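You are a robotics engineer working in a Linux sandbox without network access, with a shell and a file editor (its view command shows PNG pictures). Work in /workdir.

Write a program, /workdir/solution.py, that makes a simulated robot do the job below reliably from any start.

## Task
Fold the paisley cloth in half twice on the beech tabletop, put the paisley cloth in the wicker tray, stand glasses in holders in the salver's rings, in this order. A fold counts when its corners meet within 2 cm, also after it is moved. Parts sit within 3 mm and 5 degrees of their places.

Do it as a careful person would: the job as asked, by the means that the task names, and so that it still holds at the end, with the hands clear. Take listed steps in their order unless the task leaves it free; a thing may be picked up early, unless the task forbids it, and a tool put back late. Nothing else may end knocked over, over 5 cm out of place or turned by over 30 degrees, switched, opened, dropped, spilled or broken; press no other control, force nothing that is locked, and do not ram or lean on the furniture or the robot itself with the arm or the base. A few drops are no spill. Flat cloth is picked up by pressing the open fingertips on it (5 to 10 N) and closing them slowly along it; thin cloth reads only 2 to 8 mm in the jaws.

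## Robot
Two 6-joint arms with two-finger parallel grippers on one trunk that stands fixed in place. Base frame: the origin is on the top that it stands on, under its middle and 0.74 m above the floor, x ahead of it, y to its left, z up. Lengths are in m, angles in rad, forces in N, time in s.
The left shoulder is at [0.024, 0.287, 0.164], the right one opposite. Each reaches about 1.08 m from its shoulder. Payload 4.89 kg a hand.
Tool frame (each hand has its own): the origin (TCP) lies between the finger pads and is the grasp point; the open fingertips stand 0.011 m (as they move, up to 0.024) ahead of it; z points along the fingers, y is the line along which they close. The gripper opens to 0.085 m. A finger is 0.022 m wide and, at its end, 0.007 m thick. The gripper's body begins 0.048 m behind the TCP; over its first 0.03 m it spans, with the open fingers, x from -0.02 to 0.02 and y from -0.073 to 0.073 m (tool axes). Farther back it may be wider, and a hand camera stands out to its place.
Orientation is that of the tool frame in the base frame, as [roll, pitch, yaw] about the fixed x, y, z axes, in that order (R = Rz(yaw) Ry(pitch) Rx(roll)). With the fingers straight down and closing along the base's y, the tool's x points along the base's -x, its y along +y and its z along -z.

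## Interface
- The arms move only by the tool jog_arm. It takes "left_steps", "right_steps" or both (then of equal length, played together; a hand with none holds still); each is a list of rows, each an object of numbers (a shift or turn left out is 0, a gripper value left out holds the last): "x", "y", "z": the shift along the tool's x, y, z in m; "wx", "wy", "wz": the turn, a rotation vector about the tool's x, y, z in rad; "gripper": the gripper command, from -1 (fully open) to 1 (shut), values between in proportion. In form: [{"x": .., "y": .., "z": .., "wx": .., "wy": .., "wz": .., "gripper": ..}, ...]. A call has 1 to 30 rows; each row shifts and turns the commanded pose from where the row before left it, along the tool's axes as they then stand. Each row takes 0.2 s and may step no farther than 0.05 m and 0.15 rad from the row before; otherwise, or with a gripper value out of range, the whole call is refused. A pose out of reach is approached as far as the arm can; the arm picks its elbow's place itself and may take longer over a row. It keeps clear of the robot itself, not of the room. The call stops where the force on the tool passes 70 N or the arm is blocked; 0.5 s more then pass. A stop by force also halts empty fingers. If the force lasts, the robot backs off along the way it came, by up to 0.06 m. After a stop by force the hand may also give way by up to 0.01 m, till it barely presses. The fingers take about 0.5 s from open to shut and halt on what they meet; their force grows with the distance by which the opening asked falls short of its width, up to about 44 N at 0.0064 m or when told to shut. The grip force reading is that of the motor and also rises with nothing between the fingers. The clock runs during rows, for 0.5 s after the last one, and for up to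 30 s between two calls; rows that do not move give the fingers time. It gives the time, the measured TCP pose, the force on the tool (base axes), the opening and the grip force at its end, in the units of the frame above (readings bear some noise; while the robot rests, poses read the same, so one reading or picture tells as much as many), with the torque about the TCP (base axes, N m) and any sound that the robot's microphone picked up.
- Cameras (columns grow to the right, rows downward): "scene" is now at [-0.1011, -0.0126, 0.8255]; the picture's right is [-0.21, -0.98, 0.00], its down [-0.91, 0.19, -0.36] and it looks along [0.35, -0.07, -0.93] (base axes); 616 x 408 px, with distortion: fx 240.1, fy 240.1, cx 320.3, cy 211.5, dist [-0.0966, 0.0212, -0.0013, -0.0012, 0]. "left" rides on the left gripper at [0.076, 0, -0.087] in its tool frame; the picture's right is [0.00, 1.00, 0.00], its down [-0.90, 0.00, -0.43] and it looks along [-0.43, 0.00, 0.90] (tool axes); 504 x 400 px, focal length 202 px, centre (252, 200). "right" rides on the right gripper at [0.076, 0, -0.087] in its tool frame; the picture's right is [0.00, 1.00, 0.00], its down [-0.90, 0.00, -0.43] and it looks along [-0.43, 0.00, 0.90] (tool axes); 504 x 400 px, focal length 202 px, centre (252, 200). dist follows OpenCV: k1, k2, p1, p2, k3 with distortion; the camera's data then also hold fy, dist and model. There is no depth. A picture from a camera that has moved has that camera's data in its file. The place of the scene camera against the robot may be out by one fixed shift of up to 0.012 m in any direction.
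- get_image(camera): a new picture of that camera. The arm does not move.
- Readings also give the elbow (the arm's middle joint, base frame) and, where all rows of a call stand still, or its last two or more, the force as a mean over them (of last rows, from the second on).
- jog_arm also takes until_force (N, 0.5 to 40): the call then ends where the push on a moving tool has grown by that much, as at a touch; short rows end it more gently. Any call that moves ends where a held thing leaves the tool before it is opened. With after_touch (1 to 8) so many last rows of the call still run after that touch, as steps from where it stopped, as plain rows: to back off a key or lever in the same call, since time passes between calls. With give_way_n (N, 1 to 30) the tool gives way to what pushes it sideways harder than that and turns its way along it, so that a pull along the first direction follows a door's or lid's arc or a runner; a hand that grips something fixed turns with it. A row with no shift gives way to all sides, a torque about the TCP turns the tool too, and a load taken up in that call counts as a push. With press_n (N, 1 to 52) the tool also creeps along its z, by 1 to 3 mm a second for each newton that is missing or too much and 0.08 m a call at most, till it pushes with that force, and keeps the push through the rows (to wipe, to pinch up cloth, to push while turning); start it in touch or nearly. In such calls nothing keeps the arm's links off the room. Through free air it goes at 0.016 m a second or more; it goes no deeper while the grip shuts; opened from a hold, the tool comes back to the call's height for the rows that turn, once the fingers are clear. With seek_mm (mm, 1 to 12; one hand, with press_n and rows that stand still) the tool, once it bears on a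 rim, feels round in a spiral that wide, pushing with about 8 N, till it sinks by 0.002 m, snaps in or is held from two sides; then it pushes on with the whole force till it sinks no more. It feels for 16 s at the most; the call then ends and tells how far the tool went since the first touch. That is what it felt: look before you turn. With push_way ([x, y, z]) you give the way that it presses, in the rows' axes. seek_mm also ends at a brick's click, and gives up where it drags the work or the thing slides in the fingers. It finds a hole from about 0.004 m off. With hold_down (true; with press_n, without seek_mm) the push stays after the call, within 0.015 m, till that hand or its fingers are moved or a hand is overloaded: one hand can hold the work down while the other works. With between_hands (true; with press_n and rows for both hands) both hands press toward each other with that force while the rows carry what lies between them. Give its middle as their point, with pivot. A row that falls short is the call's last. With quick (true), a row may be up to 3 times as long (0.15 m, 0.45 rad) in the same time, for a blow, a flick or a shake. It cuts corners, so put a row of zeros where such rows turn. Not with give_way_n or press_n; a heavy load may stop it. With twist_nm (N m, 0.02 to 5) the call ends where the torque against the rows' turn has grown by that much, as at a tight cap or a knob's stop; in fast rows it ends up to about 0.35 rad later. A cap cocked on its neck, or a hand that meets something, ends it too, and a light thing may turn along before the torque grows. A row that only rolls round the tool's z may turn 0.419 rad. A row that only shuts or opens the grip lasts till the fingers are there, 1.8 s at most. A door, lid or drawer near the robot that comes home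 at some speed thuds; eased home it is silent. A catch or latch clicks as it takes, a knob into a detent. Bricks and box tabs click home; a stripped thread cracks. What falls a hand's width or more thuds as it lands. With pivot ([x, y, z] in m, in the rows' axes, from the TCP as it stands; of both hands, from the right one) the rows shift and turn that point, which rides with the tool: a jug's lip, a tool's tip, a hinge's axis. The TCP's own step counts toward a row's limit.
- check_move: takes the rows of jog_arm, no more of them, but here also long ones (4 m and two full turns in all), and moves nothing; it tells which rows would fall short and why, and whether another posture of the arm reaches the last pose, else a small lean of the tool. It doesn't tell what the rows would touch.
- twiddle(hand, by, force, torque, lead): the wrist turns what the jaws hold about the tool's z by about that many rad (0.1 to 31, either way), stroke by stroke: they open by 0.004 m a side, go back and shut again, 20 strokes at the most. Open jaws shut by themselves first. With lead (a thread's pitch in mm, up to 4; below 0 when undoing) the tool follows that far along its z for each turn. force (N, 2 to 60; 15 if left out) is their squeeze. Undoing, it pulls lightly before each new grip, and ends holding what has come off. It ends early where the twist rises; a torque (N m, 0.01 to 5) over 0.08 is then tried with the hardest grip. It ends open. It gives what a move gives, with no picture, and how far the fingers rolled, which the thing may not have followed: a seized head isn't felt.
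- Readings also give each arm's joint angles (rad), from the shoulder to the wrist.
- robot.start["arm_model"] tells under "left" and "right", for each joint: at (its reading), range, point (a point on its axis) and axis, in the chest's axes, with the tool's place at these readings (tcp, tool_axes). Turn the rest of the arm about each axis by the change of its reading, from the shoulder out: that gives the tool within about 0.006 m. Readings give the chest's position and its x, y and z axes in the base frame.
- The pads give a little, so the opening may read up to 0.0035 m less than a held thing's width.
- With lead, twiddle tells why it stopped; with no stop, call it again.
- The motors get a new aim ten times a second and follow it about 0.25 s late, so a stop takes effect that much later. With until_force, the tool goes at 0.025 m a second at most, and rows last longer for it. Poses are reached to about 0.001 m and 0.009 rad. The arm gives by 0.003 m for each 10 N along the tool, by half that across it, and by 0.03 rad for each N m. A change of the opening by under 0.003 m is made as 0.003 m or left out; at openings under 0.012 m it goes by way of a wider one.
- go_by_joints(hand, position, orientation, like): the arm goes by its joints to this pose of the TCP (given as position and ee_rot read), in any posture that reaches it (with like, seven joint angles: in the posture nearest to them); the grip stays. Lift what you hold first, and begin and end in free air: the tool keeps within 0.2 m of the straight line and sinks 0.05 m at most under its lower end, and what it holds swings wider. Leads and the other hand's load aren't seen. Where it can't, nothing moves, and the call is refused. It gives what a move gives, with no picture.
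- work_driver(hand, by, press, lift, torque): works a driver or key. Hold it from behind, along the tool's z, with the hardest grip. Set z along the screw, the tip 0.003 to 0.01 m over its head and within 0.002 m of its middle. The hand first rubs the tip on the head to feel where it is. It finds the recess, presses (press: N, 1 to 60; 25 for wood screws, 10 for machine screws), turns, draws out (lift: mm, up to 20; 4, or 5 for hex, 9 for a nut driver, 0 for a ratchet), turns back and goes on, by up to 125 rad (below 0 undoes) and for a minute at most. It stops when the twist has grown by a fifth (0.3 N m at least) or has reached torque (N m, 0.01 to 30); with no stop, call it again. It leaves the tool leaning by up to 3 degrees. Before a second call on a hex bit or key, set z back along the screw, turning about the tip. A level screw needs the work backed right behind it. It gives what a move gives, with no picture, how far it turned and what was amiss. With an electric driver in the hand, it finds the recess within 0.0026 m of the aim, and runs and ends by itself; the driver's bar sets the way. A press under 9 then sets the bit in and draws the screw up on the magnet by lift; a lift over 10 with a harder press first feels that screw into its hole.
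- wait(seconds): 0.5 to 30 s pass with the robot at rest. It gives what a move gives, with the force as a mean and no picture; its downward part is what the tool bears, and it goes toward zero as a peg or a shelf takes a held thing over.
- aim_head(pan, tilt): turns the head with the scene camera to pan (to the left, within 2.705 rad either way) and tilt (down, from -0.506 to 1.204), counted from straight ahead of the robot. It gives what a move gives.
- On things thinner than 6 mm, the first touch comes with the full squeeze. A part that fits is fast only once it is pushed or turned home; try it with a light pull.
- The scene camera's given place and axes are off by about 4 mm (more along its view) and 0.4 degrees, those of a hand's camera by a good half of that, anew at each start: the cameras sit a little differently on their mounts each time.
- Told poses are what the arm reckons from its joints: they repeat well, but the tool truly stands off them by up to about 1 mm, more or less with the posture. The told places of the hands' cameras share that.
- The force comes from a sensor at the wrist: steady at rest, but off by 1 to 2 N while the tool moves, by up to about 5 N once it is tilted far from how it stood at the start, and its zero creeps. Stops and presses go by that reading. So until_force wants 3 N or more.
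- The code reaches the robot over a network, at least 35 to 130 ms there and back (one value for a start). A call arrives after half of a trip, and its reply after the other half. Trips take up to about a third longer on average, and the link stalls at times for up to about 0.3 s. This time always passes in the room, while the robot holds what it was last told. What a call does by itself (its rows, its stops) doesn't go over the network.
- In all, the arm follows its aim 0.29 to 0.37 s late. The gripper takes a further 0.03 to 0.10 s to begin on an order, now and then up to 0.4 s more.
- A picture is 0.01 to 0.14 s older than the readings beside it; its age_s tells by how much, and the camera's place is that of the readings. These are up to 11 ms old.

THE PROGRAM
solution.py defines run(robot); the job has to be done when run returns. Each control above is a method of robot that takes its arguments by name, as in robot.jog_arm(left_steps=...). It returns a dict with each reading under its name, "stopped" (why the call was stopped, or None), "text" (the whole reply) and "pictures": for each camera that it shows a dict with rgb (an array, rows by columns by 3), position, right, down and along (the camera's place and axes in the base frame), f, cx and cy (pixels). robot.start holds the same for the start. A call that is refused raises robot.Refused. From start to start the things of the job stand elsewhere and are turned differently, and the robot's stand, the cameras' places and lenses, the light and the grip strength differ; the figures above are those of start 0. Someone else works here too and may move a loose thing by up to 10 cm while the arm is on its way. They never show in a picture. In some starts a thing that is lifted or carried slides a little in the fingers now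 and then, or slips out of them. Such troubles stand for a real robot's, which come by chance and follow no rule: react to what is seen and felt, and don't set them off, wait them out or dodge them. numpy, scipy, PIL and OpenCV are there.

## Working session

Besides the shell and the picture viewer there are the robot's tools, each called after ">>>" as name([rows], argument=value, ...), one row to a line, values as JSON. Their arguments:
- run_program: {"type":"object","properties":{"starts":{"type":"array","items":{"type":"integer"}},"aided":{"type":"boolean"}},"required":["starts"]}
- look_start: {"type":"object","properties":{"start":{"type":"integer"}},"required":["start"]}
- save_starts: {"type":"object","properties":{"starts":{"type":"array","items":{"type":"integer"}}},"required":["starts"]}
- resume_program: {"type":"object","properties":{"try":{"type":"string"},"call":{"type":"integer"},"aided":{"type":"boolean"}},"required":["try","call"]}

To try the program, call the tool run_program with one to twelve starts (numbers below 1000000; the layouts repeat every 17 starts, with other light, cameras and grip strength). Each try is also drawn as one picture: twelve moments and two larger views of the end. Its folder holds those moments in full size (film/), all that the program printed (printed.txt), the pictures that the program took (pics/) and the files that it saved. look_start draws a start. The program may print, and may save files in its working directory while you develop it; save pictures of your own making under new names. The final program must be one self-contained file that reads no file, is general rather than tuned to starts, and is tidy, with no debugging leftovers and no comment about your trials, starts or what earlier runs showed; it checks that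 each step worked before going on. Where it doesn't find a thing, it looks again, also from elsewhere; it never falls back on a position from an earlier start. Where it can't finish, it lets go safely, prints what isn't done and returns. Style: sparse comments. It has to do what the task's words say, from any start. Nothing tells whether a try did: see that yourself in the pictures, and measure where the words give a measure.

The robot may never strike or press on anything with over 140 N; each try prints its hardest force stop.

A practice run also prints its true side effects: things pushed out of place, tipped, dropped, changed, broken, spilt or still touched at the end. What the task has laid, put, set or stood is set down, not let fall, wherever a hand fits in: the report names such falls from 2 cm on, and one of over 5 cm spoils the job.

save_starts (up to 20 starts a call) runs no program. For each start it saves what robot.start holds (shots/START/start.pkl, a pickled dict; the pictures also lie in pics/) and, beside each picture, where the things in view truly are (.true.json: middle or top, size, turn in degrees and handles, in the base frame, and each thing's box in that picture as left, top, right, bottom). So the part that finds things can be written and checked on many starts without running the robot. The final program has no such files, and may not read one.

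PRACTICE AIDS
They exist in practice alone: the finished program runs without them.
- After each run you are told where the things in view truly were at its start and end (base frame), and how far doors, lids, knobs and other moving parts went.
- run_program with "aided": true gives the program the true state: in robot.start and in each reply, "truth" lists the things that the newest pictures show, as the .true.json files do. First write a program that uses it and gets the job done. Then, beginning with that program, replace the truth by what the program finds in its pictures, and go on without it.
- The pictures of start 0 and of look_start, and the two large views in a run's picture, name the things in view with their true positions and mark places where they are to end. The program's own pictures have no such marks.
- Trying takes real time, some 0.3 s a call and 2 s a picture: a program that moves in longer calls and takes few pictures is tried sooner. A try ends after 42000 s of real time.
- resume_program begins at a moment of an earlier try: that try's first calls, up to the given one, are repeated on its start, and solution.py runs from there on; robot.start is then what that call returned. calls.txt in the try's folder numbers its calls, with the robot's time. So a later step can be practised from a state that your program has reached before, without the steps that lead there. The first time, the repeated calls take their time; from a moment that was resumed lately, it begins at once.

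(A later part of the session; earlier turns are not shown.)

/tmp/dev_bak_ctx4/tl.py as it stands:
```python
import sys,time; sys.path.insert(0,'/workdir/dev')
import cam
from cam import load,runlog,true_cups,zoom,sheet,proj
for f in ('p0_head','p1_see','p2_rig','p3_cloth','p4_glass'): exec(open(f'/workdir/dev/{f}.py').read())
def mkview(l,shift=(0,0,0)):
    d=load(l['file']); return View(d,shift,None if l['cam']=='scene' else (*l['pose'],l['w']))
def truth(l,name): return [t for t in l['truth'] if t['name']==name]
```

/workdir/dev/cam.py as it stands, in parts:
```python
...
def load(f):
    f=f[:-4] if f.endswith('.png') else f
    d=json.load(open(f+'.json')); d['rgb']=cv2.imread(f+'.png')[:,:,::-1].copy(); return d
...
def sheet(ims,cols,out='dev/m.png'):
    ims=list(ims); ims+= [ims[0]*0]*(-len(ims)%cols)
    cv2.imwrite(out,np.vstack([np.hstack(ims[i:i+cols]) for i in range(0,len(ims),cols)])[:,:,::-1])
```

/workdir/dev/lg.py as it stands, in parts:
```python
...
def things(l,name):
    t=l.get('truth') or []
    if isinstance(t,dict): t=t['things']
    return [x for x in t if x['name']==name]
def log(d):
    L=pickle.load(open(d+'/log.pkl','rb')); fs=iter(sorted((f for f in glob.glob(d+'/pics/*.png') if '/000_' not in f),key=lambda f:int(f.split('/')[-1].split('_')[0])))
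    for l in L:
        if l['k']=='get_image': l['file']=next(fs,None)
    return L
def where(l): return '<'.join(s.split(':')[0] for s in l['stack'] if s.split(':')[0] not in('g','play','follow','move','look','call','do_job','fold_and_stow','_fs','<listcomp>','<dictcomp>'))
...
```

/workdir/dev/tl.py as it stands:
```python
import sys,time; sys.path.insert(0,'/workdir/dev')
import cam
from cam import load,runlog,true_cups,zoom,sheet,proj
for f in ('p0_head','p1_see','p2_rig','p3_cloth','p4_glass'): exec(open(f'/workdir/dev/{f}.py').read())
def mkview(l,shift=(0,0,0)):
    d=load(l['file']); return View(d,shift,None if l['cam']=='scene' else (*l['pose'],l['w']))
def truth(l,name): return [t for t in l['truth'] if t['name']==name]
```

>>> run_program(starts=[1,3,5,6,7,9,13,14,15,16,2,4], aided=true)

```text
start 1: the program ran to its end; ended at 226 s after 136 calls; force stops 0; side effects: none; picture: runs/015_start1/film.png
truly, at the start (base frame, m): paisley cloth middle [0.345, 0.059, 0.001], its own corners [[0.366, -0.199, 0.001], [0.59, 0.003, 0.001], [0.324, 0.305, 0.001], [0.1, 0.103, 0.001]], 100% lying open; beech tabletop top [0.141, 0.071, 0.0], turned -45.0 degrees; bread tray top [0.581, 0.25, 0.005], turned 45.0 degrees; tea salver middle [0.235, -0.285, 0.006], turned 44.0 degrees; silver glass holder middle [0.061, -0.232, 0.029], turned 42.0 degrees; ruby glass middle [-0.001, -0.164, 0.047], turned 42.0 degrees; silver glass holder middle [0.117, -0.181, 0.029], turned 42.0 degrees; ruby glass middle [0.054, -0.113, 0.047], turned 42.0 degrees; silver glass holder middle [0.172, -0.131, 0.029], turned 42.0 degrees; ruby glass middle [0.136, -0.037, 0.047], turned 133.0 degrees; wicker tray middle [0.581, 0.25, 0.018], turned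 45.0 degrees
truly, at the end (base frame, m): paisley cloth middle [0.59, 0.247, 0.016], its own corners [[0.584, 0.139, 0.011], [0.602, 0.153, 0.043], [0.591, 0.137, 0.006], [0.592, 0.131, 0.006]], 24% lying open; beech tabletop top [0.141, 0.071, 0.0], turned -45.0 degrees; bread tray top [0.581, 0.25, 0.005], turned 45.0 degrees; tea salver middle [0.235, -0.285, 0.006], turned 44.0 degrees; silver glass holder middle [0.061, -0.232, 0.029], turned 42.0 degrees; ruby glass middle [-0.001, -0.164, 0.047], turned 42.0 degrees; silver glass holder middle [0.117, -0.181, 0.029], turned 42.0 degrees; ruby glass middle [0.054, -0.113, 0.047], turned 42.0 degrees; silver glass holder middle [0.172, -0.131, 0.029], turned 42.0 degrees; ruby glass middle [0.136, -0.037, 0.047], turned 133.0 degrees; wicker tray middle [0.581, 0.25, 0.018], turned 45.0 degrees
calls 136 checks 40 t 226.4

start 3: the program ran to its end; ended at 199 s after 117 calls; force stops 0; side effects: none; picture: runs/015_start3/film.png
truly, at the start (base frame, m): paisley cloth middle [0.398, 0.133, 0.001], its own corners [[0.413, -0.125, 0.001], [0.642, 0.071, 0.001], [0.383, 0.38, 0.001], [0.154, 0.183, 0.001]], 100% lying open; beech tabletop top [0.212, 0.141, 0.0], turned -45.0 degrees; bread tray top [0.66, 0.312, 0.005], turned 33.0 degrees; tea salver middle [0.282, -0.232, 0.006], turned 46.0 degrees; silver glass holder middle [0.138, -0.156, 0.029], turned 42.0 degrees; ruby glass middle [0.076, -0.087, 0.047], turned 42.0 degrees; silver glass holder middle [0.194, -0.106, 0.029], turned 42.0 degrees; ruby glass middle [0.132, -0.037, 0.047], turned 42.0 degrees; silver glass holder middle [0.25, -0.056, 0.029], turned 42.0 degrees; ruby glass middle [0.188, 0.013,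 0.047], turned 42.0 degrees; wicker tray middle [0.66, 0.312, 0.018], turned 33.0 degrees
truly, at the end (base frame, m): paisley cloth middle [0.427, 0.172, 0.007], its own corners [[0.407, 0.292, 0.004], [0.393, 0.275, 0.015], [0.408, 0.289, 0.001], [0.408, 0.289, 0.003]], 27% lying open; beech tabletop top [0.212, 0.141, 0.0], turned -45.0 degrees; bread tray top [0.66, 0.312, 0.005], turned 33.0 degrees; tea salver middle [0.282, -0.232, 0.006], turned 46.0 degrees; ruby glass middle [0.076, -0.087, 0.047], turned 42.0 degrees; ruby glass middle [0.132, -0.037, 0.047], turned 42.0 degrees; silver glass holder middle [0.25, -0.056, 0.029], turned 42.0 degrees; ruby glass middle [0.188, 0.013, 0.047], turned 42.0 degrees; wicker tray middle [0.66, 0.312, 0.018], turned 33.0 degrees; tea glass board middle [0.166, -0.074, 0.004], turned 42.0 degrees
Stopped: the right hand cannot get a view of the place. Not done: folding the cloth and laying it in the tray; standing the glasses in the rings.
calls 117 checks 38 t 198.8

start 5: the program ran to its end; ended at 209 s after 128 calls; force stops 0; side effects: none; picture: runs/015_start5/film.png
truly, at the start (base frame, m): paisley cloth middle [0.353, 0.098, 0.001], its own corners [[0.414, -0.153, 0.001], [0.604, 0.081, 0.001], [0.295, 0.339, 0.001], [0.105, 0.105, 0.001]], 100% lying open; beech tabletop top [0.177, 0.106, 0.0], turned -45.0 degrees; bread tray top [0.633, 0.243, 0.005], turned 44.0 degrees; tea salver middle [0.255, -0.26, 0.006], turned 42.0 degrees; silver glass holder middle [0.097, -0.203, 0.029], turned 45.0 degrees; ruby glass middle [0.032, -0.138, 0.047], turned 45.0 degrees; silver glass holder middle [0.15, -0.15, 0.029], turned 45.0 degrees; ruby glass middle [0.085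, -0.085, 0.047], turned 45.0 degrees; silver glass holder middle [0.203, -0.097, 0.029], turned 45.0 degrees; ruby glass middle [0.138, -0.032, 0.047], turned 45.0 degrees; wicker tray middle [0.633, 0.243, 0.018], turned 44.0 degrees
truly, at the end (base frame, m): paisley cloth middle [0.628, 0.207, 0.02], its own corners [[0.635, 0.109, 0.03], [0.634, 0.114, 0.061], [0.611, 0.106, 0.008], [0.613, 0.104, 0.029]], 21% lying open; beech tabletop top [0.177, 0.106, 0.0], turned -45.0 degrees; bread tray top [0.633, 0.243, 0.005], turned 44.0 degrees; tea salver middle [0.255, -0.26, 0.006], turned 42.0 degrees; silver glass holder middle [0.097, -0.203, 0.029], turned 45.0 degrees; ruby glass middle [0.032, -0.138, 0.047], turned 45.0 degrees; silver glass holder middle [0.15, -0.15, 0.029], turned 45.0 degrees; ruby glass middle [0.085, -0.085, 0.047], turned 45.0 degrees; silver glass holder middle [0.203, -0.097, 0.029], turned 45.0 degrees; ruby glass middle [0.138, -0.032, 0.047], turned 45.0 degrees; wicker tray middle [0.633, 0.243, 0.018], turned 44.0 degrees
calls 128 checks 38 t 208.8

start 6: the program ran to its end; ended at 155 s after 90 calls; force stops 0; side effects: none; picture: runs/015_start6/film.png
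truly, at the start (base frame, m): paisley cloth middle [0.325, 0.076, 0.001], its own corners [[0.377, -0.178, 0.001], [0.575, 0.05, 0.001], [0.274, 0.318, 0.001], [0.077, 0.09, 0.001]], 100% lying open; beech tabletop top [0.141, 0.071, 0.0], turned -45.0 degrees; bread tray top [0.599, 0.249, 0.005], turned 44.0 degrees; tea salver middle [0.243, -0.269, 0.006], turned 49.0 degrees; silver glass holder middle [0.062, -0.239, 0.029], turned 45.0 degrees; ruby glass middle [-0.003, -0.173, 0.047], turned 45.0 degrees; silver glass holder middle [0.115, -0.186, 0.029], turned 45.0 degrees; ruby glass middle [0.05, -0.12, 0.047], turned 45.0 degrees; silver glass holder middle [0.168, -0.133, 0.029], turned 45.0 degrees; ruby glass middle [0.103, -0.067, 0.047], turned 45.0 degrees; wicker tray middle [0.599, 0.249, 0.018], turned 44.0 degrees
truly, at the end (base frame, m): paisley cloth middle [0.345, 0.092, 0.004], its own corners [[0.48, -0.064, 0.02], [0.559, 0.031, 0.001], [0.262, 0.302, 0.001], [0.2, 0.19, 0.01]], 61% lying open; beech tabletop top [0.141, 0.071, 0.0], turned -45.0 degrees; bread tray top [0.599, 0.249, 0.005], turned 44.0 degrees; tea salver middle [0.243, -0.269, 0.006], turned 49.0 degrees; silver glass holder middle [0.062, -0.239, 0.029], turned 45.0 degrees; ruby glass middle [-0.003, -0.173, 0.047], turned 45.0 degrees; silver glass holder middle [0.115, -0.186, 0.029], turned 45.0 degrees; ruby glass middle [0.05, -0.12, 0.047], turned 45.0 degrees; silver glass holder middle [0.168, -0.133, 0.029], turned 45.0 degrees; ruby glass middle [0.103, -0.067, 0.047], turned 45.0 degrees; wicker tray middle [0.599, 0.249, 0.018], turned 44.0 degrees; tea glass board middle [0.085, -0.156, 0.004], turned 45.0 degrees
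Stopped: the cloth is not where it was. Not done: folding the cloth and laying it in the tray; standing the glasses in the rings.
calls 90 checks 37 t 155.0

start 7: the program ran to its end; ended at 161 s after 89 calls; force stops 0; side effects: none; picture: runs/015_start7/film.png
truly, at the start (base frame, m): paisley cloth middle [0.331, 0.088, 0.001], its own corners [[0.379, -0.167, 0.001], [0.581, 0.058, 0.001], [0.285, 0.331, 0.001], [0.083, 0.107, 0.001]], 100% lying open; beech tabletop top [0.141, 0.071, 0.0], turned -45.0 degrees; bread tray top [0.584, 0.254, 0.005], turned 35.0 degrees; tea salver middle [0.205, -0.276, 0.006], turned 45.0 degrees; silver glass holder middle [0.062, -0.239, 0.029], turned 45.0 degrees; ruby glass middle [-0.003, -0.173, 0.047], turned 45.0 degrees; silver glass holder middle [0.115, -0.186, 0.029], turned 45.0 degrees; ruby glass middle [0.05, -0.12, 0.047], turned 45.0 degrees; silver glass holder middle [0.168, -0.133, 0.029], turned 45.0 degrees; ruby glass middle [0.103, -0.067, 0.047], turned 45.0 degrees; wicker tray middle [0.584, 0.254, 0.018], turned 35.0 degrees
truly, at the end (base frame, m): paisley cloth middle [0.357, 0.102, 0.004], its own corners [[0.513, -0.041, 0.022], [0.57, 0.043, 0.001], [0.271, 0.311, 0.001], [0.209, 0.191, 0.012]], 62% lying open; beech tabletop top [0.141, 0.071, 0.0], turned -45.0 degrees; bread tray top [0.584, 0.254, 0.005], turned 35.0 degrees; tea salver middle [0.205, -0.276, 0.006], turned 45.0 degrees; silver glass holder middle [0.062, -0.239, 0.029], turned 45.0 degrees; ruby glass middle [-0.003, -0.173, 0.047], turned 45.0 degrees; silver glass holder middle [0.115, -0.186, 0.029], turned 45.0 degrees; ruby glass middle [0.05, -0.12, 0.047], turned 45.0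 degrees; silver glass holder middle [0.168, -0.133, 0.029], turned 45.0 degrees; ruby glass middle [0.103, -0.067, 0.047], turned 45.0 degrees; wicker tray middle [0.584, 0.254, 0.018], turned 35.0 degrees; tea glass board middle [0.085, -0.156, 0.004], turned 45.0 degrees
Stopped: the cloth is not where it was. Not done: folding the cloth and laying it in the tray; standing the glasses in the rings.
calls 89 checks 35 t 161.0

start 9: the program ran to its end; ended at 137 s after 88 calls; force stops 1, the hardest at 70 N; side effects: none; picture: runs/015_start9/film.png
truly, at the start (base frame, m): paisley cloth middle [0.314, 0.062, 0.001], its own corners [[0.333, -0.195, 0.006], [0.559, 0.003, 0.001], [0.296, 0.309, 0.001], [0.07, 0.109, 0.001]], 100% lying open; beech tabletop top [0.141, 0.071, 0.0], turned -45.0 degrees; bread tray top [0.599, 0.223, 0.005], turned 40.0 degrees; tea salver middle [0.239, -0.259, 0.006], turned 44.0 degrees; silver glass holder middle [0.061, -0.236, 0.029], turned 44.0 degrees; ruby glass middle [-0.004, -0.17, 0.047], turned 44.0 degrees; silver glass holder middle [0.114, -0.184, 0.029], turned 44.0 degrees; ruby glass middle [0.05, -0.118, 0.047], turned 44.0 degrees; silver glass holder middle [0.168, -0.132, 0.029], turned 44.0 degrees; ruby glass middle [0.104, -0.065, 0.047], turned 44.0 degrees; wicker tray middle [0.599, 0.223, 0.018], turned 40.0 degrees
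truly, at the end (base frame, m): paisley cloth middle [0.304, 0.062, 0.001], its own corners [[0.342, -0.187, 0.001], [0.551, 0.017, 0.001], [0.269, 0.306, 0.001], [0.064, 0.096, 0.001]], 100% lying open; beech tabletop top [0.141, 0.071, 0.0], turned -45.0 degrees; bread tray top [0.599, 0.223, 0.005], turned 40.0 degrees; tea salver middle [0.247, -0.252, 0.006], turned 44.0 degrees; silver glass holder middle [0.061, -0.236, 0.029], turned 44.0 degrees; ruby glass middle [-0.004, -0.17, 0.047], turned 44.0 degrees; silver glass holder middle [0.114, -0.184, 0.029], turned 44.0 degrees; ruby glass middle [0.05, -0.118, 0.047], turned 44.0 degrees; silver glass holder middle [0.168, -0.132, 0.029], turned 44.0 degrees; ruby glass middle [0.104, -0.065, 0.047], turned 44.0 degrees; tea glass board middle [0.085, -0.154, 0.004], turned 44.0 degrees
Stopped: the fingers were stopped: stopped in row 7 (right hand): the force on the tool passed its limit at 70 N (the readings are from after the stop); the commanded pose is now the measured one. Not done: folding the cloth and laying it in the tray; standing the glasses in the rings.
calls 88 checks 32 t 136.8

start 13: the program ran to its end; ended at 197 s after 114 calls; force stops 0; side effects: none; picture: runs/015_start13/film.png
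truly, at the start (base frame, m): paisley cloth middle [0.398, 0.139, 0.001], its own corners [[0.461, -0.112, 0.001], [0.65, 0.123, 0.001], [0.338, 0.379, 0.001], [0.15, 0.144, 0.001]], 100% lying open; beech tabletop top [0.212, 0.141, 0.0], turned -45.0 degrees; bread tray top [0.668, 0.293, 0.005], turned 46.0 degrees; tea salver middle [0.28, -0.238, 0.006], turned 46.0 degrees; silver glass holder middle [0.144, -0.15, 0.029], turned 44.0 degrees; ruby glass middle [0.08, -0.083, 0.047], turned 44.0 degrees; silver glass holder middle [0.198, -0.097, 0.029], turned 44.0 degrees; ruby glass middle [0.134, -0.031, 0.047], turned 44.0 degrees; silver glass holder middle [0.252, -0.045, 0.029], turned 44.0 degrees; ruby glass middle [0.188, 0.021, 0.047], turned 44.0 degrees; wicker tray middle [0.668, 0.293, 0.018], turned 46.0 degrees
truly, at the end (base frame, m): paisley cloth middle [0.429, 0.173, 0.005], its own corners [[0.408, 0.294, 0.003], [0.407, 0.28, 0.008], [0.409, 0.292, 0.001], [0.412, 0.292, 0.002]], 27% lying open; beech tabletop top [0.212, 0.141, 0.0], turned -45.0 degrees; tea salver middle [0.28, -0.238, 0.006], turned 46.0 degrees; ruby glass middle [0.08, -0.083, 0.047], turned 44.0 degrees; ruby glass middle [0.134, -0.031, 0.047], turned 44.0 degrees; silver glass holder middle [0.252, -0.045, 0.029], turned 44.0 degrees; ruby glass middle [0.188, 0.021, 0.047], turned 44.0 degrees; wicker tray middle [0.669, 0.297, 0.018], turned 46.0 degrees; tea glass board middle [0.169, -0.067, 0.004], turned 44.0 degrees
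Stopped: the right hand cannot get a view of the place. Not done: folding the cloth and laying it in the tray; standing the glasses in the rings.
calls 114 checks 38 t 196.8

start 14: the program ran to its end; ended at 114 s after 73 calls; force stops 0; side effects: none; picture: runs/015_start14/film.png
truly, at the start (base frame, m): paisley cloth middle [0.411, 0.138, 0.001], its own corners [[0.419, -0.121, 0.001], [0.653, 0.069, 0.001], [0.403, 0.385, 0.001], [0.169, 0.195, 0.001]], 100% lying open; beech tabletop top [0.212, 0.141, 0.0], turned -45.0 degrees; bread tray top [0.696, 0.291, 0.005], turned 44.0 degrees; tea salver middle [0.291, -0.205, 0.006], turned 42.0 degrees; silver glass holder middle [0.133, -0.168, 0.029], turned 45.0 degrees; ruby glass middle [0.067, -0.103, 0.047], turned 45.0 degrees; silver glass holder middle [0.186, -0.115, 0.029], turned 45.0 degrees; ruby glass middle [0.12, -0.049, 0.047], turned 45.0 degrees; silver glass holder middle [0.239, -0.062, 0.029], turned 45.0 degrees; ruby glass middle [0.173, 0.004, 0.047], turned 45.0 degrees; wicker tray middle [0.696, 0.291, 0.018], turned 44.0 degrees
truly, at the end (base frame, m): paisley cloth middle [0.459, 0.176, 0.003], its own corners [[0.629, 0.057, 0.02], [0.631, 0.054, 0.001], [0.393, 0.373, 0.001], [0.4, 0.368, 0.013]], 51% lying open; beech tabletop top [0.212, 0.141, 0.0], turned -45.0 degrees; bread tray top [0.696, 0.291, 0.005], turned 44.0 degrees; tea salver middle [0.291, -0.205, 0.006], turned 42.0 degrees; silver glass holder middle [0.133, -0.168, 0.029], turned 45.0 degrees; ruby glass middle [0.067, -0.103, 0.047], turned 45.0 degrees; silver glass holder middle [0.186, -0.115, 0.029], turned 45.0 degrees; ruby glass middle [0.12, -0.049, 0.047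], turned 45.0 degrees; silver glass holder middle [0.239, -0.062, 0.029], turned 45.0 degrees; ruby glass middle [0.173, 0.004, 0.047], turned 45.0 degrees; wicker tray middle [0.696, 0.291, 0.018], turned 44.0 degrees
Stopped: an arm fell short of its goal. Not done: folding the cloth and laying it in the tray; standing the glasses in the rings.
calls 73 checks 28 t 113.9

start 15: the program ran to its end; ended at 162 s after 75 calls; force stops 0; side effects: none; picture: runs/015_start15/film.png
truly, at the start (base frame, m): paisley cloth middle [0.405, 0.097, 0.001], its own corners [[0.428, -0.161, 0.001], [0.651, 0.042, 0.001], [0.384, 0.343, 0.001], [0.161, 0.141, 0.001]], 100% lying open; beech tabletop top [0.212, 0.141, 0.0], turned -45.0 degrees; bread tray top [0.676, 0.307, 0.005], turned 46.0 degrees; tea salver middle [0.288, -0.235, 0.006], turned 42.0 degrees; silver glass holder middle [0.133, -0.168, 0.029], turned 45.0 degrees; ruby glass middle [0.067, -0.103, 0.047], turned 45.0 degrees; silver glass holder middle [0.186, -0.115, 0.029], turned 45.0 degrees; ruby glass middle [0.12, -0.049, 0.047], turned 45.0 degrees; silver glass holder middle [0.239, -0.062, 0.029], turned 45.0 degrees; ruby glass middle [0.173, 0.004, 0.047], turned 45.0 degrees; wicker tray middle [0.676, 0.307, 0.018], turned 46.0 degrees
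truly, at the end (base frame, m): paisley cloth middle [0.435, 0.111, 0.004], its own corners [[0.568, -0.047, 0.023], [0.638, 0.026, 0.001], [0.372, 0.328, 0.001], [0.294, 0.2, 0.019]], 60% lying open; beech tabletop top [0.212, 0.141, 0.0], turned -45.0 degrees; bread tray top [0.676, 0.307, 0.005], turned 46.0 degrees; tea salver middle [0.288, -0.235, 0.006], turned 42.0 degrees; silver glass holder middle [0.133, -0.168, 0.029], turned 45.0 degrees; ruby glass middle [0.067, -0.103, 0.047], turned 45.0 degrees; silver glass holder middle [0.186, -0.115, 0.029], turned 45.0 degrees; ruby glass middle [0.12, -0.049, 0.047], turned 45.0 degrees; silver glass holder middle [0.239, -0.062, 0.029], turned 45.0 degrees; ruby glass middle [0.173, 0.004, 0.047], turned 45.0 degrees; tea glass board middle [0.156, -0.085, 0.004], turned 45.0 degrees; wicker tray middle [0.676, 0.307, 0.018], turned 46.0 degrees
Stopped: the cloth is not where it was. Not done: folding the cloth and laying it in the tray; standing the glasses in the rings.
calls 75 checks 18 t 161.9

start 16: the program ran to its end; ended at 209 s after 126 calls; force stops 0; side effects: bread cloth on the floor; picture: runs/015_start16/film.png
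truly, at the start (base frame, m): paisley cloth middle [0.354, 0.056, 0.001], its own corners [[0.377, -0.202, 0.001], [0.6, 0.001, 0.001], [0.333, 0.302, 0.001], [0.11, 0.099, 0.001]], 100% lying open; beech tabletop top [0.141, 0.071, 0.0], turned -45.0 degrees; bread tray top [0.604, 0.22, 0.005], turned 54.0 degrees; tea salver middle [0.215, -0.275, 0.006], turned 44.0 degrees; silver glass holder middle [0.062, -0.239, 0.029], turned 45.0 degrees; ruby glass middle [-0.003, -0.173, 0.047], turned 45.0 degrees; silver glass holder middle [0.115, -0.186, 0.029], turned 45.0 degrees; ruby glass middle [0.05, -0.12, 0.047], turned 45.0 degrees; silver glass holder middle [0.168, -0.133, 0.029], turned 45.0 degrees; ruby glass middle [0.103, -0.067, 0.047], turned 45.0 degrees; wicker tray middle [0.604, 0.22, 0.018], turned 54.0 degrees
truly, at the end (base frame, m): paisley cloth middle [0.465, -0.184, -0.723], its own corners [[0.351, -0.161, -0.739], [0.342, -0.233, -0.739], [0.432, -0.259, -0.739], [0.427, -0.252, -0.728]], 21% lying open; beech tabletop top [0.141, 0.071, 0.0], turned -45.0 degrees; bread tray top [0.604, 0.22, 0.005], turned 54.0 degrees; tea salver middle [0.215, -0.275, 0.006], turned 44.0 degrees; silver glass holder middle [0.062, -0.239, 0.029], turned 45.0 degrees; ruby glass middle [-0.003, -0.173, 0.047], turned 45.0 degrees; silver glass holder middle [0.115, -0.186, 0.029], turned 45.0 degrees; ruby glass middle [0.05, -0.12, 0.047], turned 45.0 degrees; silver glass holder middle [0.168, -0.133, 0.029], turned 45.0 degrees; ruby glass middle [0.103, -0.067, 0.047], turned 45.0 degrees; wicker tray middle [0.604, 0.22, 0.018], turned 54.0 degrees
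Stopped: the cloth is not where it was. Not done: folding the cloth and laying it in the tray; standing the glasses in the rings.
calls 126 checks 40 t 209.1

start 2: the program ran to its end; ended at 868 s after 1035 calls; force stops 0; side effects: none; picture: runs/015_start2/film.png
truly, at the start (base frame, m): paisley cloth middle [0.317, 0.037, 0.001], its own corners [[0.354, -0.219, 0.001], [0.565, -0.005, 0.001], [0.282, 0.282, 0.001], [0.07, 0.067, 0.001]], 100% lying open; beech tabletop top [0.141, 0.071, 0.0], turned -45.0 degrees; bread tray top [0.607, 0.226, 0.005], turned 53.0 degrees; tea salver middle [0.212, -0.3, 0.006], turned 44.0 degrees; silver glass holder middle [0.062, -0.239, 0.029], turned 45.0 degrees; ruby glass middle [-0.003, -0.173, 0.047], turned 45.0 degrees; silver glass holder middle [0.115, -0.186, 0.029], turned 45.0 degrees; ruby glass middle [0.05, -0.12, 0.047], turned 45.0 degrees; silver glass holder middle [0.168, -0.133, 0.029], turned 45.0 degrees; ruby glass middle [0.103, -0.067, 0.047], turned 45.0 degrees; wicker tray middle [0.607, 0.226, 0.018], turned 53.0 degrees
truly, at the end (base frame, m): paisley cloth middle [0.317, 0.037, 0.001], its own corners [[0.354, -0.219, 0.001], [0.565, -0.005, 0.001], [0.282, 0.282, 0.001], [0.07, 0.067, 0.001]], 100% lying open; beech tabletop top [0.141, 0.071, 0.0], turned -45.0 degrees; bread tray top [0.607, 0.226, 0.005], turned 53.0 degrees; tea salver middle [0.212, -0.3, 0.006], turned 44.0 degrees; silver glass holder middle [0.221, -0.308, 0.025], turned 47.0 degrees; ruby glass middle [0.159, -0.351, 0.051], turned 46.0 degrees; silver glass holder middle [0.17, -0.357, 0.025], turned 63.0 degrees; ruby glass middle [0.212, -0.299, 0.051], turned 45.0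 degrees; silver glass holder middle [0.274, -0.255, 0.025], turned 45.0 degrees; ruby glass middle [0.265, -0.245, 0.051], turned 44.0 degrees
Trying again: an arm fell short of its goal.
Trying again: an arm fell short of its goal.
Trying again: no way was found to move the holder.
Trying again: no way was found to move the holder.
Trying again: no way was found to move the holder.
Trying again: no way was found to move the holder.
calls 1035 checks 760 t 868.4

start 4: the program ran to its end; ended at 587 s after 754 calls; force stops 0; side effects: none; picture: runs/015_start4/film.png
truly, at the start (base frame, m): paisley cloth middle [0.328, 0.078, 0.001], its own corners [[0.35, -0.18, 0.001], [0.574, 0.022, 0.001], [0.308, 0.324, 0.001], [0.084, 0.122, 0.001]], 100% lying open; beech tabletop top [0.141, 0.071, 0.0], turned -45.0 degrees; bread tray top [0.594, 0.212, 0.005], turned 43.0 degrees; tea salver middle [0.217, -0.307, 0.006], turned 43.0 degrees; silver glass holder middle [0.062, -0.239, 0.029], turned 45.0 degrees; ruby glass middle [-0.003, -0.173, 0.047], turned 45.0 degrees; silver glass holder middle [0.115, -0.186, 0.029], turned 45.0 degrees; ruby glass middle [0.05, -0.12, 0.047], turned 45.0 degrees; silver glass holder middle [0.168, -0.133, 0.029], turned 45.0 degrees; ruby glass middle [0.103, -0.067, 0.047], turned 45.0 degrees; wicker tray middle [0.594, 0.212, 0.018], turned 43.0 degrees
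truly, at the end (base frame, m): paisley cloth middle [0.328, 0.078, 0.001], its own corners [[0.35, -0.18, 0.001], [0.574, 0.022, 0.001], [0.308, 0.324, 0.001], [0.084, 0.122, 0.001]], 100% lying open; beech tabletop top [0.141, 0.071, 0.0], turned -45.0 degrees; bread tray top [0.594, 0.212, 0.005], turned 43.0 degrees; tea salver middle [0.217, -0.307, 0.006], turned 43.0 degrees; silver glass holder middle [0.225, -0.315, 0.025], turned 39.0 degrees; ruby glass middle [0.162, -0.356, 0.051], turned 53.0 degrees; silver glass holder middle [0.28, -0.265, 0.025], turned 37.0 degrees; ruby glass middle [0.217, -0.306, 0.051], turned 45.0 degrees; silver glass holder middle [0.173, -0.363, 0.025], turned 60.0 degrees; ruby glass middle [0.273, -0.256, 0.051], turned 45.0 degrees
truly, parts that move: green gift box front wall turns from 90 (shut) to 0 (open) degrees: 0 at the start, 0 to 0 on the way, 0 at the end; green gift box right front ear turns from 90 (shut) to 0 (open) degrees: -0 at the start, -0 to -0 on the way, -0 at the end
Trying again: no way was found to move the holder.
Trying again: no way was found to move the holder.
Trying again: the holder is no longer where it was.
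Trying again: the fingers met something on their way down.
calls 754 checks 556 t 587.3
```

```bash
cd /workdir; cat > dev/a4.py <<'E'
from lg import *
for d in sys.argv[2:]:
    L=log(f'runs/{sys.argv[1]}_start{d}'); st={}; print('==',d); last=None
    for l in L:
        st.update(l)
        if 'n' in l and l['k']=='jog_arm':
            w=where(l); t=things(l,'paisley cloth')
            if t and any(k in w for k in ('unroll','carry<first','grip<pinch')):
                c=np.array(t[0]['own_corners']); u=(c[1]-c[2]); u[2]=0; v=-u/np.linalg.norm(u); u=np.cross(v,Z); A=np.c_[u,v,Z]
                from scipy.spatial.transform import Rotation as R
                tip={h:np.array(st[h+'_position'])+.0245*R.from_euler('xyz',st[h+'_ee_rot']).as_matrix()[:,2] for h in('right','left')}
                f=lambda p:','.join('%d'%x for x in np.round(1000*p@A))
                print('  ',l['n'],w.split('<')[0][:6],'R',f(c[0]-c[1]*[1,1,0]),'tip',f(tip['right']-c[1]*[1,1,0]),' L',f(c[3]-c[2]*[1,1,0]),'tip',f(tip['left']-c[2]*[1,1,0]),'w',round(1000*st['right_grip_width'],1),round(1000*st['left_grip_width'],1))
        if l['k']=='trouble': print('  T',l['name'],l['text'][:60])
E
python3 dev/a4.py 015 1 5 3 13 14 16 6
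```

```text
== 1
   79 grip R -263,-2,1 tip -262,18,1  L -264,-11,1 tip -264,-27,1 w 2.3 2.3
   80 carry R -119,-7,95 tip -117,14,95  L -117,-6,96 tip -116,-21,96 w 2.3 2.3
   83 carry R -38,-5,15 tip -37,16,14  L -41,3,13 tip -41,-13,12 w 2.3 2.3
   84 unroll R -34,27,50 tip -39,14,15  L -50,-8,24 tip -41,-16,13 w 25.5 25.5
   85 unroll R 6,23,42 tip -23,5,16  L -19,-2,29 tip -30,-11,14 w 25.5 25.5
   86 unroll R 19,5,11 tip -24,11,64  L -3,1,13 tip -28,-14,62 w 25.5 25.5
== 5
   78 grip R -266,2,1 tip -265,21,2  L -262,-10,1 tip -261,-28,1 w 2.7 2.4
   79 carry R -120,-4,93 tip -119,15,93  L -115,-6,96 tip -114,-24,96 w 2.7 2.4
   82 carry R -36,-5,12 tip -35,15,13  L -42,2,13 tip -41,-16,12 w 2.7 2.4
   83 unroll R -38,11,30 tip -32,15,13  L -47,-9,25 tip -40,-18,12 w 24.8 24.8
   84 unroll R -1,12,42 tip -19,6,15  L -14,-3,26 tip -26,-12,15 w 24.8 24.3
   85 unroll R 18,2,12 tip -18,13,63  L 0,-1,13 tip -25,-16,62 w 24.8 24.3
== 3
   68 grip R -266,4,1 tip -265,22,1  L -263,-10,1 tip -263,-28,1 w 3.2 2.3
   69 carry R -119,-4,92 tip -118,15,93  L -119,-6,96 tip -118,-23,95 w 3.2 2.3
   72 carry R -39,-1,10 tip -38,14,13  L -43,0,12 tip -42,-16,12 w 3.2 2.3
   73 unroll R -20,33,46 tip -37,10,13  L -51,-10,23 tip -43,-15,12 w 25.2 25.6
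   74 unroll R 10,23,31 tip -7,9,15  L -6,0,18 tip -12,-14,14 w 25.2 25.6
   75 unroll R 11,11,23 tip 18,12,19  L -6,0,18 tip 13,-14,17 w 25.2 25.6
   76 unroll R 11,11,23 tip 18,11,63  L -6,0,18 tip 13,-14,62 w 25.2 25.6
  T second_fold the right hand cannot get a view of the place
== 13
   67 grip R -262,-3,1 tip -261,18,1  L -263,-12,2 tip -262,-29,1 w 2.5 2.7
   68 carry R -115,-6,93 tip -114,15,92  L -117,-6,96 tip -117,-23,96 w 2.5 2.7
   71 carry R -31,-7,13 tip -31,16,12  L -40,-2,12 tip -39,-16,12 w 2.5 2.7
   72 unroll R -39,11,25 tip -31,17,12  L -47,-14,22 tip -38,-16,12 w 25.5 24.8
   73 unroll R 8,5,18 tip -3,11,15  L -3,-3,15 tip -11,-11,15 w 25.5 24.8
   74 unroll R 13,4,12 tip 23,17,18  L -3,-3,15 tip 15,-12,17 w 25.3 24.8
   75 unroll R 13,4,12 tip 23,18,62  L -3,-3,15 tip 15,-13,62 w 25.5 24.8
  T second_fold the right hand cannot get a view of the place
== 14
   65 grip R -262,3,1 tip -262,20,1  L -263,-7,2 tip -263,-27,1 w 3.0 2.2
   66 carry R -116,-3,93 tip -115,14,93  L -117,-2,96 tip -117,-23,95 w 3.0 2.2
   69 carry R -41,-4,13 tip -41,12,13  L -40,6,14 tip -40,-14,13 w 3.0 2.2
   70 unroll R -32,18,47 tip -39,20,15  L -20,-20,39 tip -39,-13,13 w 35.5 36.3
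   71 unroll R -8,8,29 tip -20,6,13  L -2,-9,18 tip -21,-6,15 w 35.5 36.3
  T first_fold an arm fell short of its goal
== 16
   83 grip R -265,-2,2 tip -263,19,1  L -264,-11,1 tip -264,-26,1 w 2.3 2.3
   84 carry R -116,-7,95 tip -116,13,94  L -117,-6,95 tip -117,-22,95 w 2.3 2.3
   87 carry R -38,-4,13 tip -38,16,12  L -41,2,13 tip -40,-13,13 w 2.3 2.3
   88 unroll R -33,29,49 tip -38,17,12  L -41,-9,35 tip -41,-16,14 w 40.3 40.3
   89 unroll R 10,27,41 tip -17,7,12  L -3,1,18 tip -18,-9,11 w 40.3 40.3
   90 unroll R 28,10,9 tip 14,15,13  L -3,1,18 tip 13,-14,15 w 40.3 40.3
   91 unroll R 28,10,10 tip 15,13,62  L -3,1,18 tip 13,-14,63 w 40.3 40.3
  T clamp_overhang the cloth is not where it was
  T stow the cloth is not where it was
== 6
   83 grip R -261,1,1 tip -260,17,1  L -260,-9,2 tip -260,-26,1 w 3.2 2.4
   84 carry R -113,-7,93 tip -112,9,95  L -119,-6,97 tip -118,-23,96 w 3.2 2.4
  T first_fold the cloth is not where it was
```

```bash
cd /workdir/dev && cat > t22.py <<'E'
from tl import *
import lg
ims=[]
for s in (6,7,15):
    L=lg.log(f'runs/015_start{s}')
    for l in [l for l in L if l['k']=='get_image' and lg.where(l).startswith('first_fold')][:2]:
        ims.append(load(l['file'])['rgb'].astype(np.uint8))
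L=lg.log('runs/015_start9'); ims+= [load(l['file'])['rgb'].astype(np.uint8) for l in L if l['k']=='get_image' and 'pinch_near' in lg.where(l) and l['kw']['camera']=='right']
print(len(ims)); sheet(ims[:6],3)
E
python3 t22.py
```

```text
7
```

View /workdir/dev/m.png

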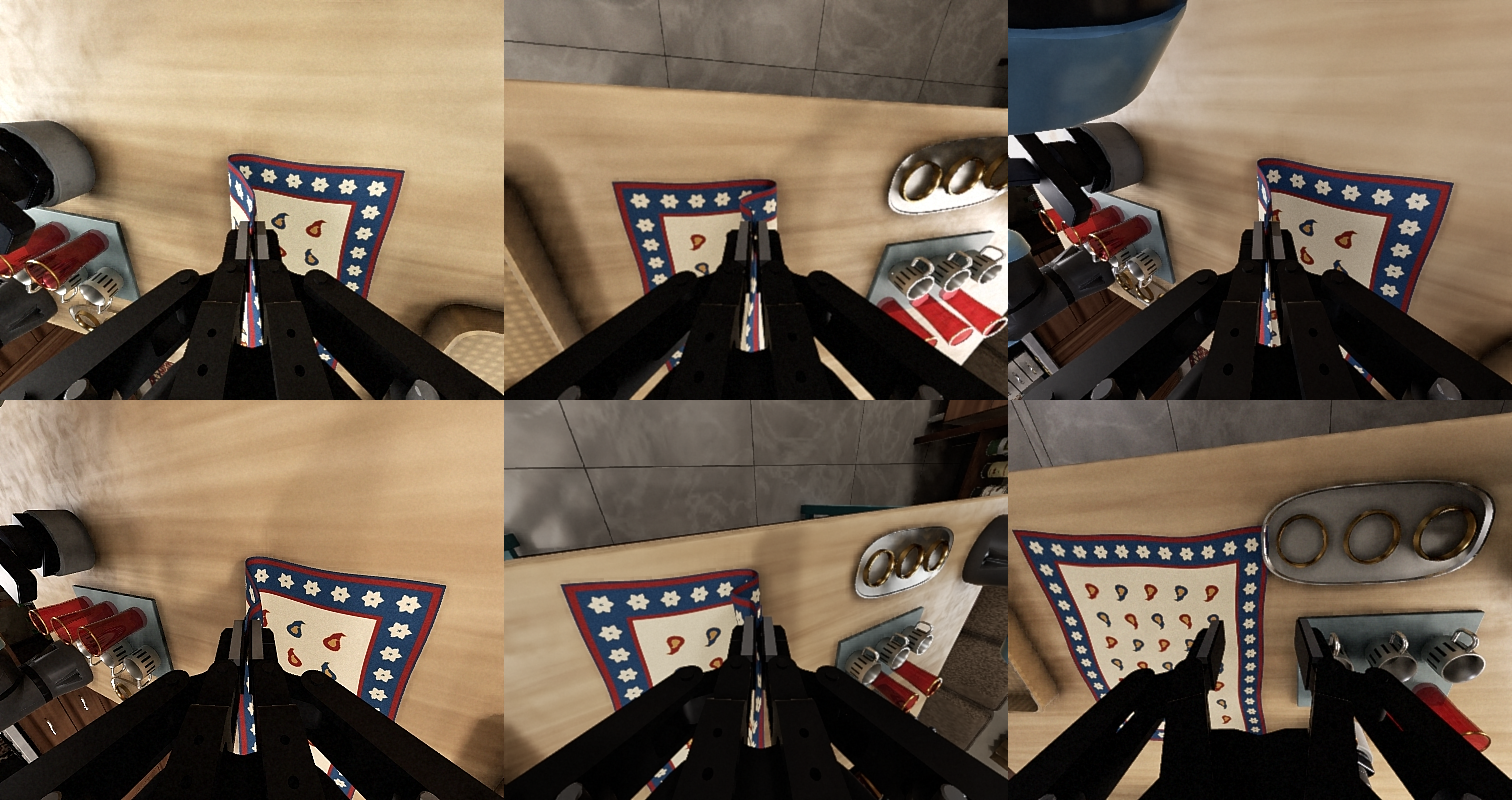

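```bash
cd /workdir && for s in 1 5 16; do echo == $s; python3 dev/a2.py runs/015_start$s 90 140 right | grep -v "^[0-9]* [0-9.]* [a-z_<]*  w" | cut -c1-170; done; cat runs/015_start16/calls.txt | tail -3
```

```text
== 1
   clamp_place 0.42258224607073935
91 145.5 travel<drag 414,-404,11 | 395,-407,1 | 431,-11,1 | 429,-10,13 w 69.9 70.4 343,-312,124  
94 150.2 drag<second_fold 422,-480,-13 | 402,-477,-22 | 423,-88,1 | 420,-86,13 w 70.4 70.8 348,-392,19  
95 151.2 drag<second_fold 422,-482,-12 | 402,-477,-22 | 423,-88,1 | 420,-86,14 w 69.9 70.4 348,-392,86  stopped in row 2 (right hand): the held thing left
   top 424,-477,0
104 169.6 clamp<clamp_overhang 421,-482,19 | 396,-455,1 | 423,-88,1 | 420,-86,14 w 84.9 10.3 379,-473,11  
105 172.9 carry<second_fold 426,-217,166 | 401,-228,138 | 423,-88,1 | 420,-86,14 w 84.9 10.3 385,-227,157  
   top 422,-83,0
107 174.9 carry<second_fold 425,-103,43 | 399,-123,24 | 423,-88,1 | 421,-86,12 w 84.9 9.9 383,-112,39  
108 177.0 second_fold 427,-88,3 | 406,-107,26 | 423,-88,1 | 424,-86,3 w 84.9 14.0 382,-62,98  
   top 414,-100,0
114 185.7 grip<press 427,-88,3 | 407,-107,25 | 423,-88,1 | 424,-86,3 w 84.9 40.7 349,-194,27  
115 189.6 drag<stow 397,-482,-19 | 382,-474,21 | 398,-477,-23 | 400,-479,-19 w 84.9 40.7 294,-412,26  
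116 190.7 drag<stow 398,-474,-29 | 382,-479,12 | 398,-463,-34 | 400,-472,-28 w 84.9 40.7 293,-412,94  
118 192.8 look_down<clamp_overhang 398,-474,-28 | 382,-479,12 | 398,-465,-33 | 401,-473,-28 w 84.9 85.1 396,-477,143  
   top 389,-479,0
121 196.9 clamp<clamp_overhang 398,-474,-29 | 382,-479,12 | 398,-465,-33 | 400,-472,-28 w 84.9 70.4 333,-473,5  
122 198.8 clamp<clamp_overhang 392,-486,-10 | 383,-473,28 | 385,-454,-31 | 385,-463,-30 w 84.9 15.6 333,-474,12  
123 200.3 clamp<clamp_overhang 399,-467,-30 | 382,-481,14 | 396,-455,-35 | 400,-465,-32 w 84.9 60.0 334,-545,9  
125 204.0 look_down<clamp_overhang 399,-465,-31 | 382,-481,13 | 396,-454,-35 | 400,-464,-33 w 84.9 85.1 394,-478,142  
   top 390,-481,0
129 209.9 clamp<clamp_overhang 390,-486,-5 | 378,-473,33 | 386,-461,-22 | 386,-478,-20 w 84.9 6.4 336,-474,12  
130 214.9 stow 476,-323,200 | 505,-310,235 | 490,-305,172 | 477,-318,185 w 84.9 6.0 491,-268,216  
131 214.9 stow 477,-324,200 | 505,-310,235 | 490,-305,172 | 477,-318,185 w 84.9 6.0 491,-268,216 156_right.png 
132 218.2 stow 651,-322,186 | 676,-310,224 | 666,-304,160 | 652,-317,172 w 84.9 6.0 664,-267,204  
133 221.3 stow 532,-326,35 | 570,-311,57 | 532,-308,6 | 525,-315,18 w 84.9 6.0 550,-268,44  
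134 224.7 stow 511,-315,11 | 534,-317,43 | 515,-321,6 | 511,-326,6 w 84.9 13.6 510,-269,141  
== 5
90 139.6 travel<drag 472,-364,12 | 454,-368,1 | 429,30,1 | 429,30,13 w 70.5 69.9 389,-281,123  
91 140.9 press<drag 472,-364,11 | 454,-368,1 | 429,30,1 | 429,30,13 w 70.5 69.9 390,-281,24  
92 142.4 grip<press 472,-364,12 | 454,-368,1 | 429,30,1 | 429,29,13 w 72.1 71.6 391,-281,18  
93 144.9 drag<second_fold 450,-477,-16 | 431,-474,-23 | 450,-84,1 | 450,-86,13 w 70.7 70.7 378,-390,19  
   top 454,-473,0
103 164.2 clamp<clamp_overhang 450,-481,19 | 425,-455,0 | 450,-84,1 | 450,-86,13 w 85.3 11.6 408,-472,11  
104 167.5 carry<second_fold 455,-214,167 | 430,-226,139 | 450,-84,1 | 450,-86,13 w 85.3 11.6 413,-223,160  
105 167.5 second_fold 454,-215,167 | 430,-226,139 | 450,-84,1 | 450,-86,13 w 85.3 11.6 413,-223,160 126_right.png 
   top 451,-81,0
106 169.5 carry<second_fold 452,-97,40 | 426,-120,23 | 450,-84,1 | 451,-86,11 w 85.3 11.1 409,-107,38  
107 171.4 second_fold 454,-85,4 | 433,-107,26 | 450,-84,1 | 453,-86,2 w 85.3 14.3 409,-58,98  
   top 443,-96,0
113 180.1 grip<press 454,-85,4 | 434,-106,26 | 450,-84,1 | 453,-86,2 w 85.3 40.5 377,-192,27  
114 184.0 drag<stow 430,-482,-11 | 409,-469,25 | 432,-477,-15 | 431,-482,-12 w 85.3 40.8 324,-411,26  
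115 185.1 drag<stow 430,-475,-23 | 409,-475,20 | 431,-469,-28 | 430,-475,-25 w 85.3 40.0 323,-410,94  
117 187.3 look_down<clamp_overhang 430,-475,-24 | 409,-475,21 | 431,-469,-28 | 430,-474,-25 w 85.3 84.8 425,-476,143  
   top 419,-477,0
121 194.0 clamp<clamp_overhang 428,-477,13 | 412,-460,42 | 424,-467,-4 | 420,-482,5 w 85.3 9.2 380,-467,23  
122 198.7 stow 506,-368,201 | 528,-353,233 | 515,-366,185 | 503,-363,193 w 85.3 7.3 516,-322,214  
124 202.0 stow 681,-377,191 | 700,-362,225 | 692,-373,176 | 677,-371,183 w 85.3 7.3 691,-330,205  
125 205.2 stow 558,-371,27 | 584,-359,55 | 563,-368,10 | 553,-365,19 w 85.3 7.3 571,-325,38  
126 207.5 stow 526,-372,29 | 529,-368,60 | 507,-357,8 | 507,-360,29 w 85.3 14.3 531,-323,138  
127 208.8 stow 526,-372,30 | 529,-368,61 | 507,-357,8 | 507,-360,29 w 85.3 85.3 577,-345,195  
== 16
90 150.8 unroll<first_fold 431,-409,9 | 402,-416,1 | 431,-17,1 | 429,-16,18 w 40.3 40.3 421,-403,38  
91 152.2 unroll<first_fold 431,-409,10 | 402,-416,1 | 431,-17,1 | 429,-16,18 w 40.3 40.3 422,-405,86  
   top 434,-12,0
   top 429,-406,0
   clamp_place 0.40853937784147853
98 159.3 grip<press 431,-409,9 | 402,-416,1 | 431,-17,1 | 427,-16,18 w 71.3 71.3 356,-320,18  
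99 161.8 drag<second_fold 414,-478,4 | 383,-477,-20 | 407,-87,1 | 403,-85,18 w 70.9 70.0 335,-391,19  
100 162.9 drag<second_fold 414,-478,2 | 383,-477,-20 | 407,-87,1 | 404,-86,18 w 70.3 70.0 335,-391,88  stopped in row 2 (right hand): the held thing left
   top 413,-472,0
109 182.1 clamp<clamp_overhang 414,-474,17 | 380,-470,10 | 407,-87,1 | 404,-86,18 w 85.1 2.6 368,-473,12  
110 185.4 carry<second_fold 422,-220,161 | 390,-221,155 | 407,-87,1 | 403,-85,18 w 85.1 2.3 376,-221,159  
111 185.4 second_fold 423,-221,161 | 390,-221,155 | 407,-87,1 | 403,-85,18 w 85.1 2.3 376,-221,159 132_right.png 
   top 407,-81,0
112 187.5 carry<second_fold 417,-96,37 | 385,-107,35 | 407,-87,1 | 408,-86,14 w 85.1 2.3 372,-104,38  
113 189.6 second_fold 419,-83,2 | 383,-89,9 | 407,-87,1 | 410,-85,3 w 85.1 13.5 372,-54,99  
   top 369,-78,0
118 197.1 press<drag 419,-82,2 | 383,-90,10 | 407,-87,1 | 410,-85,3 w 85.1 40.3 304,-175,37  
119 198.6 grip<press 419,-82,1 | 383,-89,10 | 407,-87,1 | 410,-85,3 w 85.1 40.3 304,-175,32  
120 202.9 drag<stow 371,-496,0 | 354,-465,14 | 368,-467,-27 | 371,-477,-20 w 85.1 41.3 251,-411,25  
121 204.1 drag<stow 262,-444,-230 | 266,-468,-211 | 368,-453,-80 | 372,-464,-83 w 85.1 40.3 251,-411,94  
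123 206.3 look_down<clamp_overhang 134,-362,-739 | 77,-407,-739 | 122,-489,-739 | 124,-480,-728 w 85.1 85.1 353,-477,142  
   TROUBLE clamp_overhang the cloth is not where it was
   TROUBLE stow the cloth is not where it was
124 206.4 s get_image
125 207.8 s jog_arm
126 209.1 s jog_arm
```

```bash
cd /workdir/dev && cat > t22.py <<'E'
from tl import *
import lg
ims=[]
for s in (1,5,16):
    L=lg.log(f'runs/015_start{s}')
    ims+=[load(l['file'])['rgb'].astype(np.uint8) for l in L if l['k']=='get_image'][-3:]
sheet(ims,3)
E
python3 t22.py
```

```text
(no output)
```

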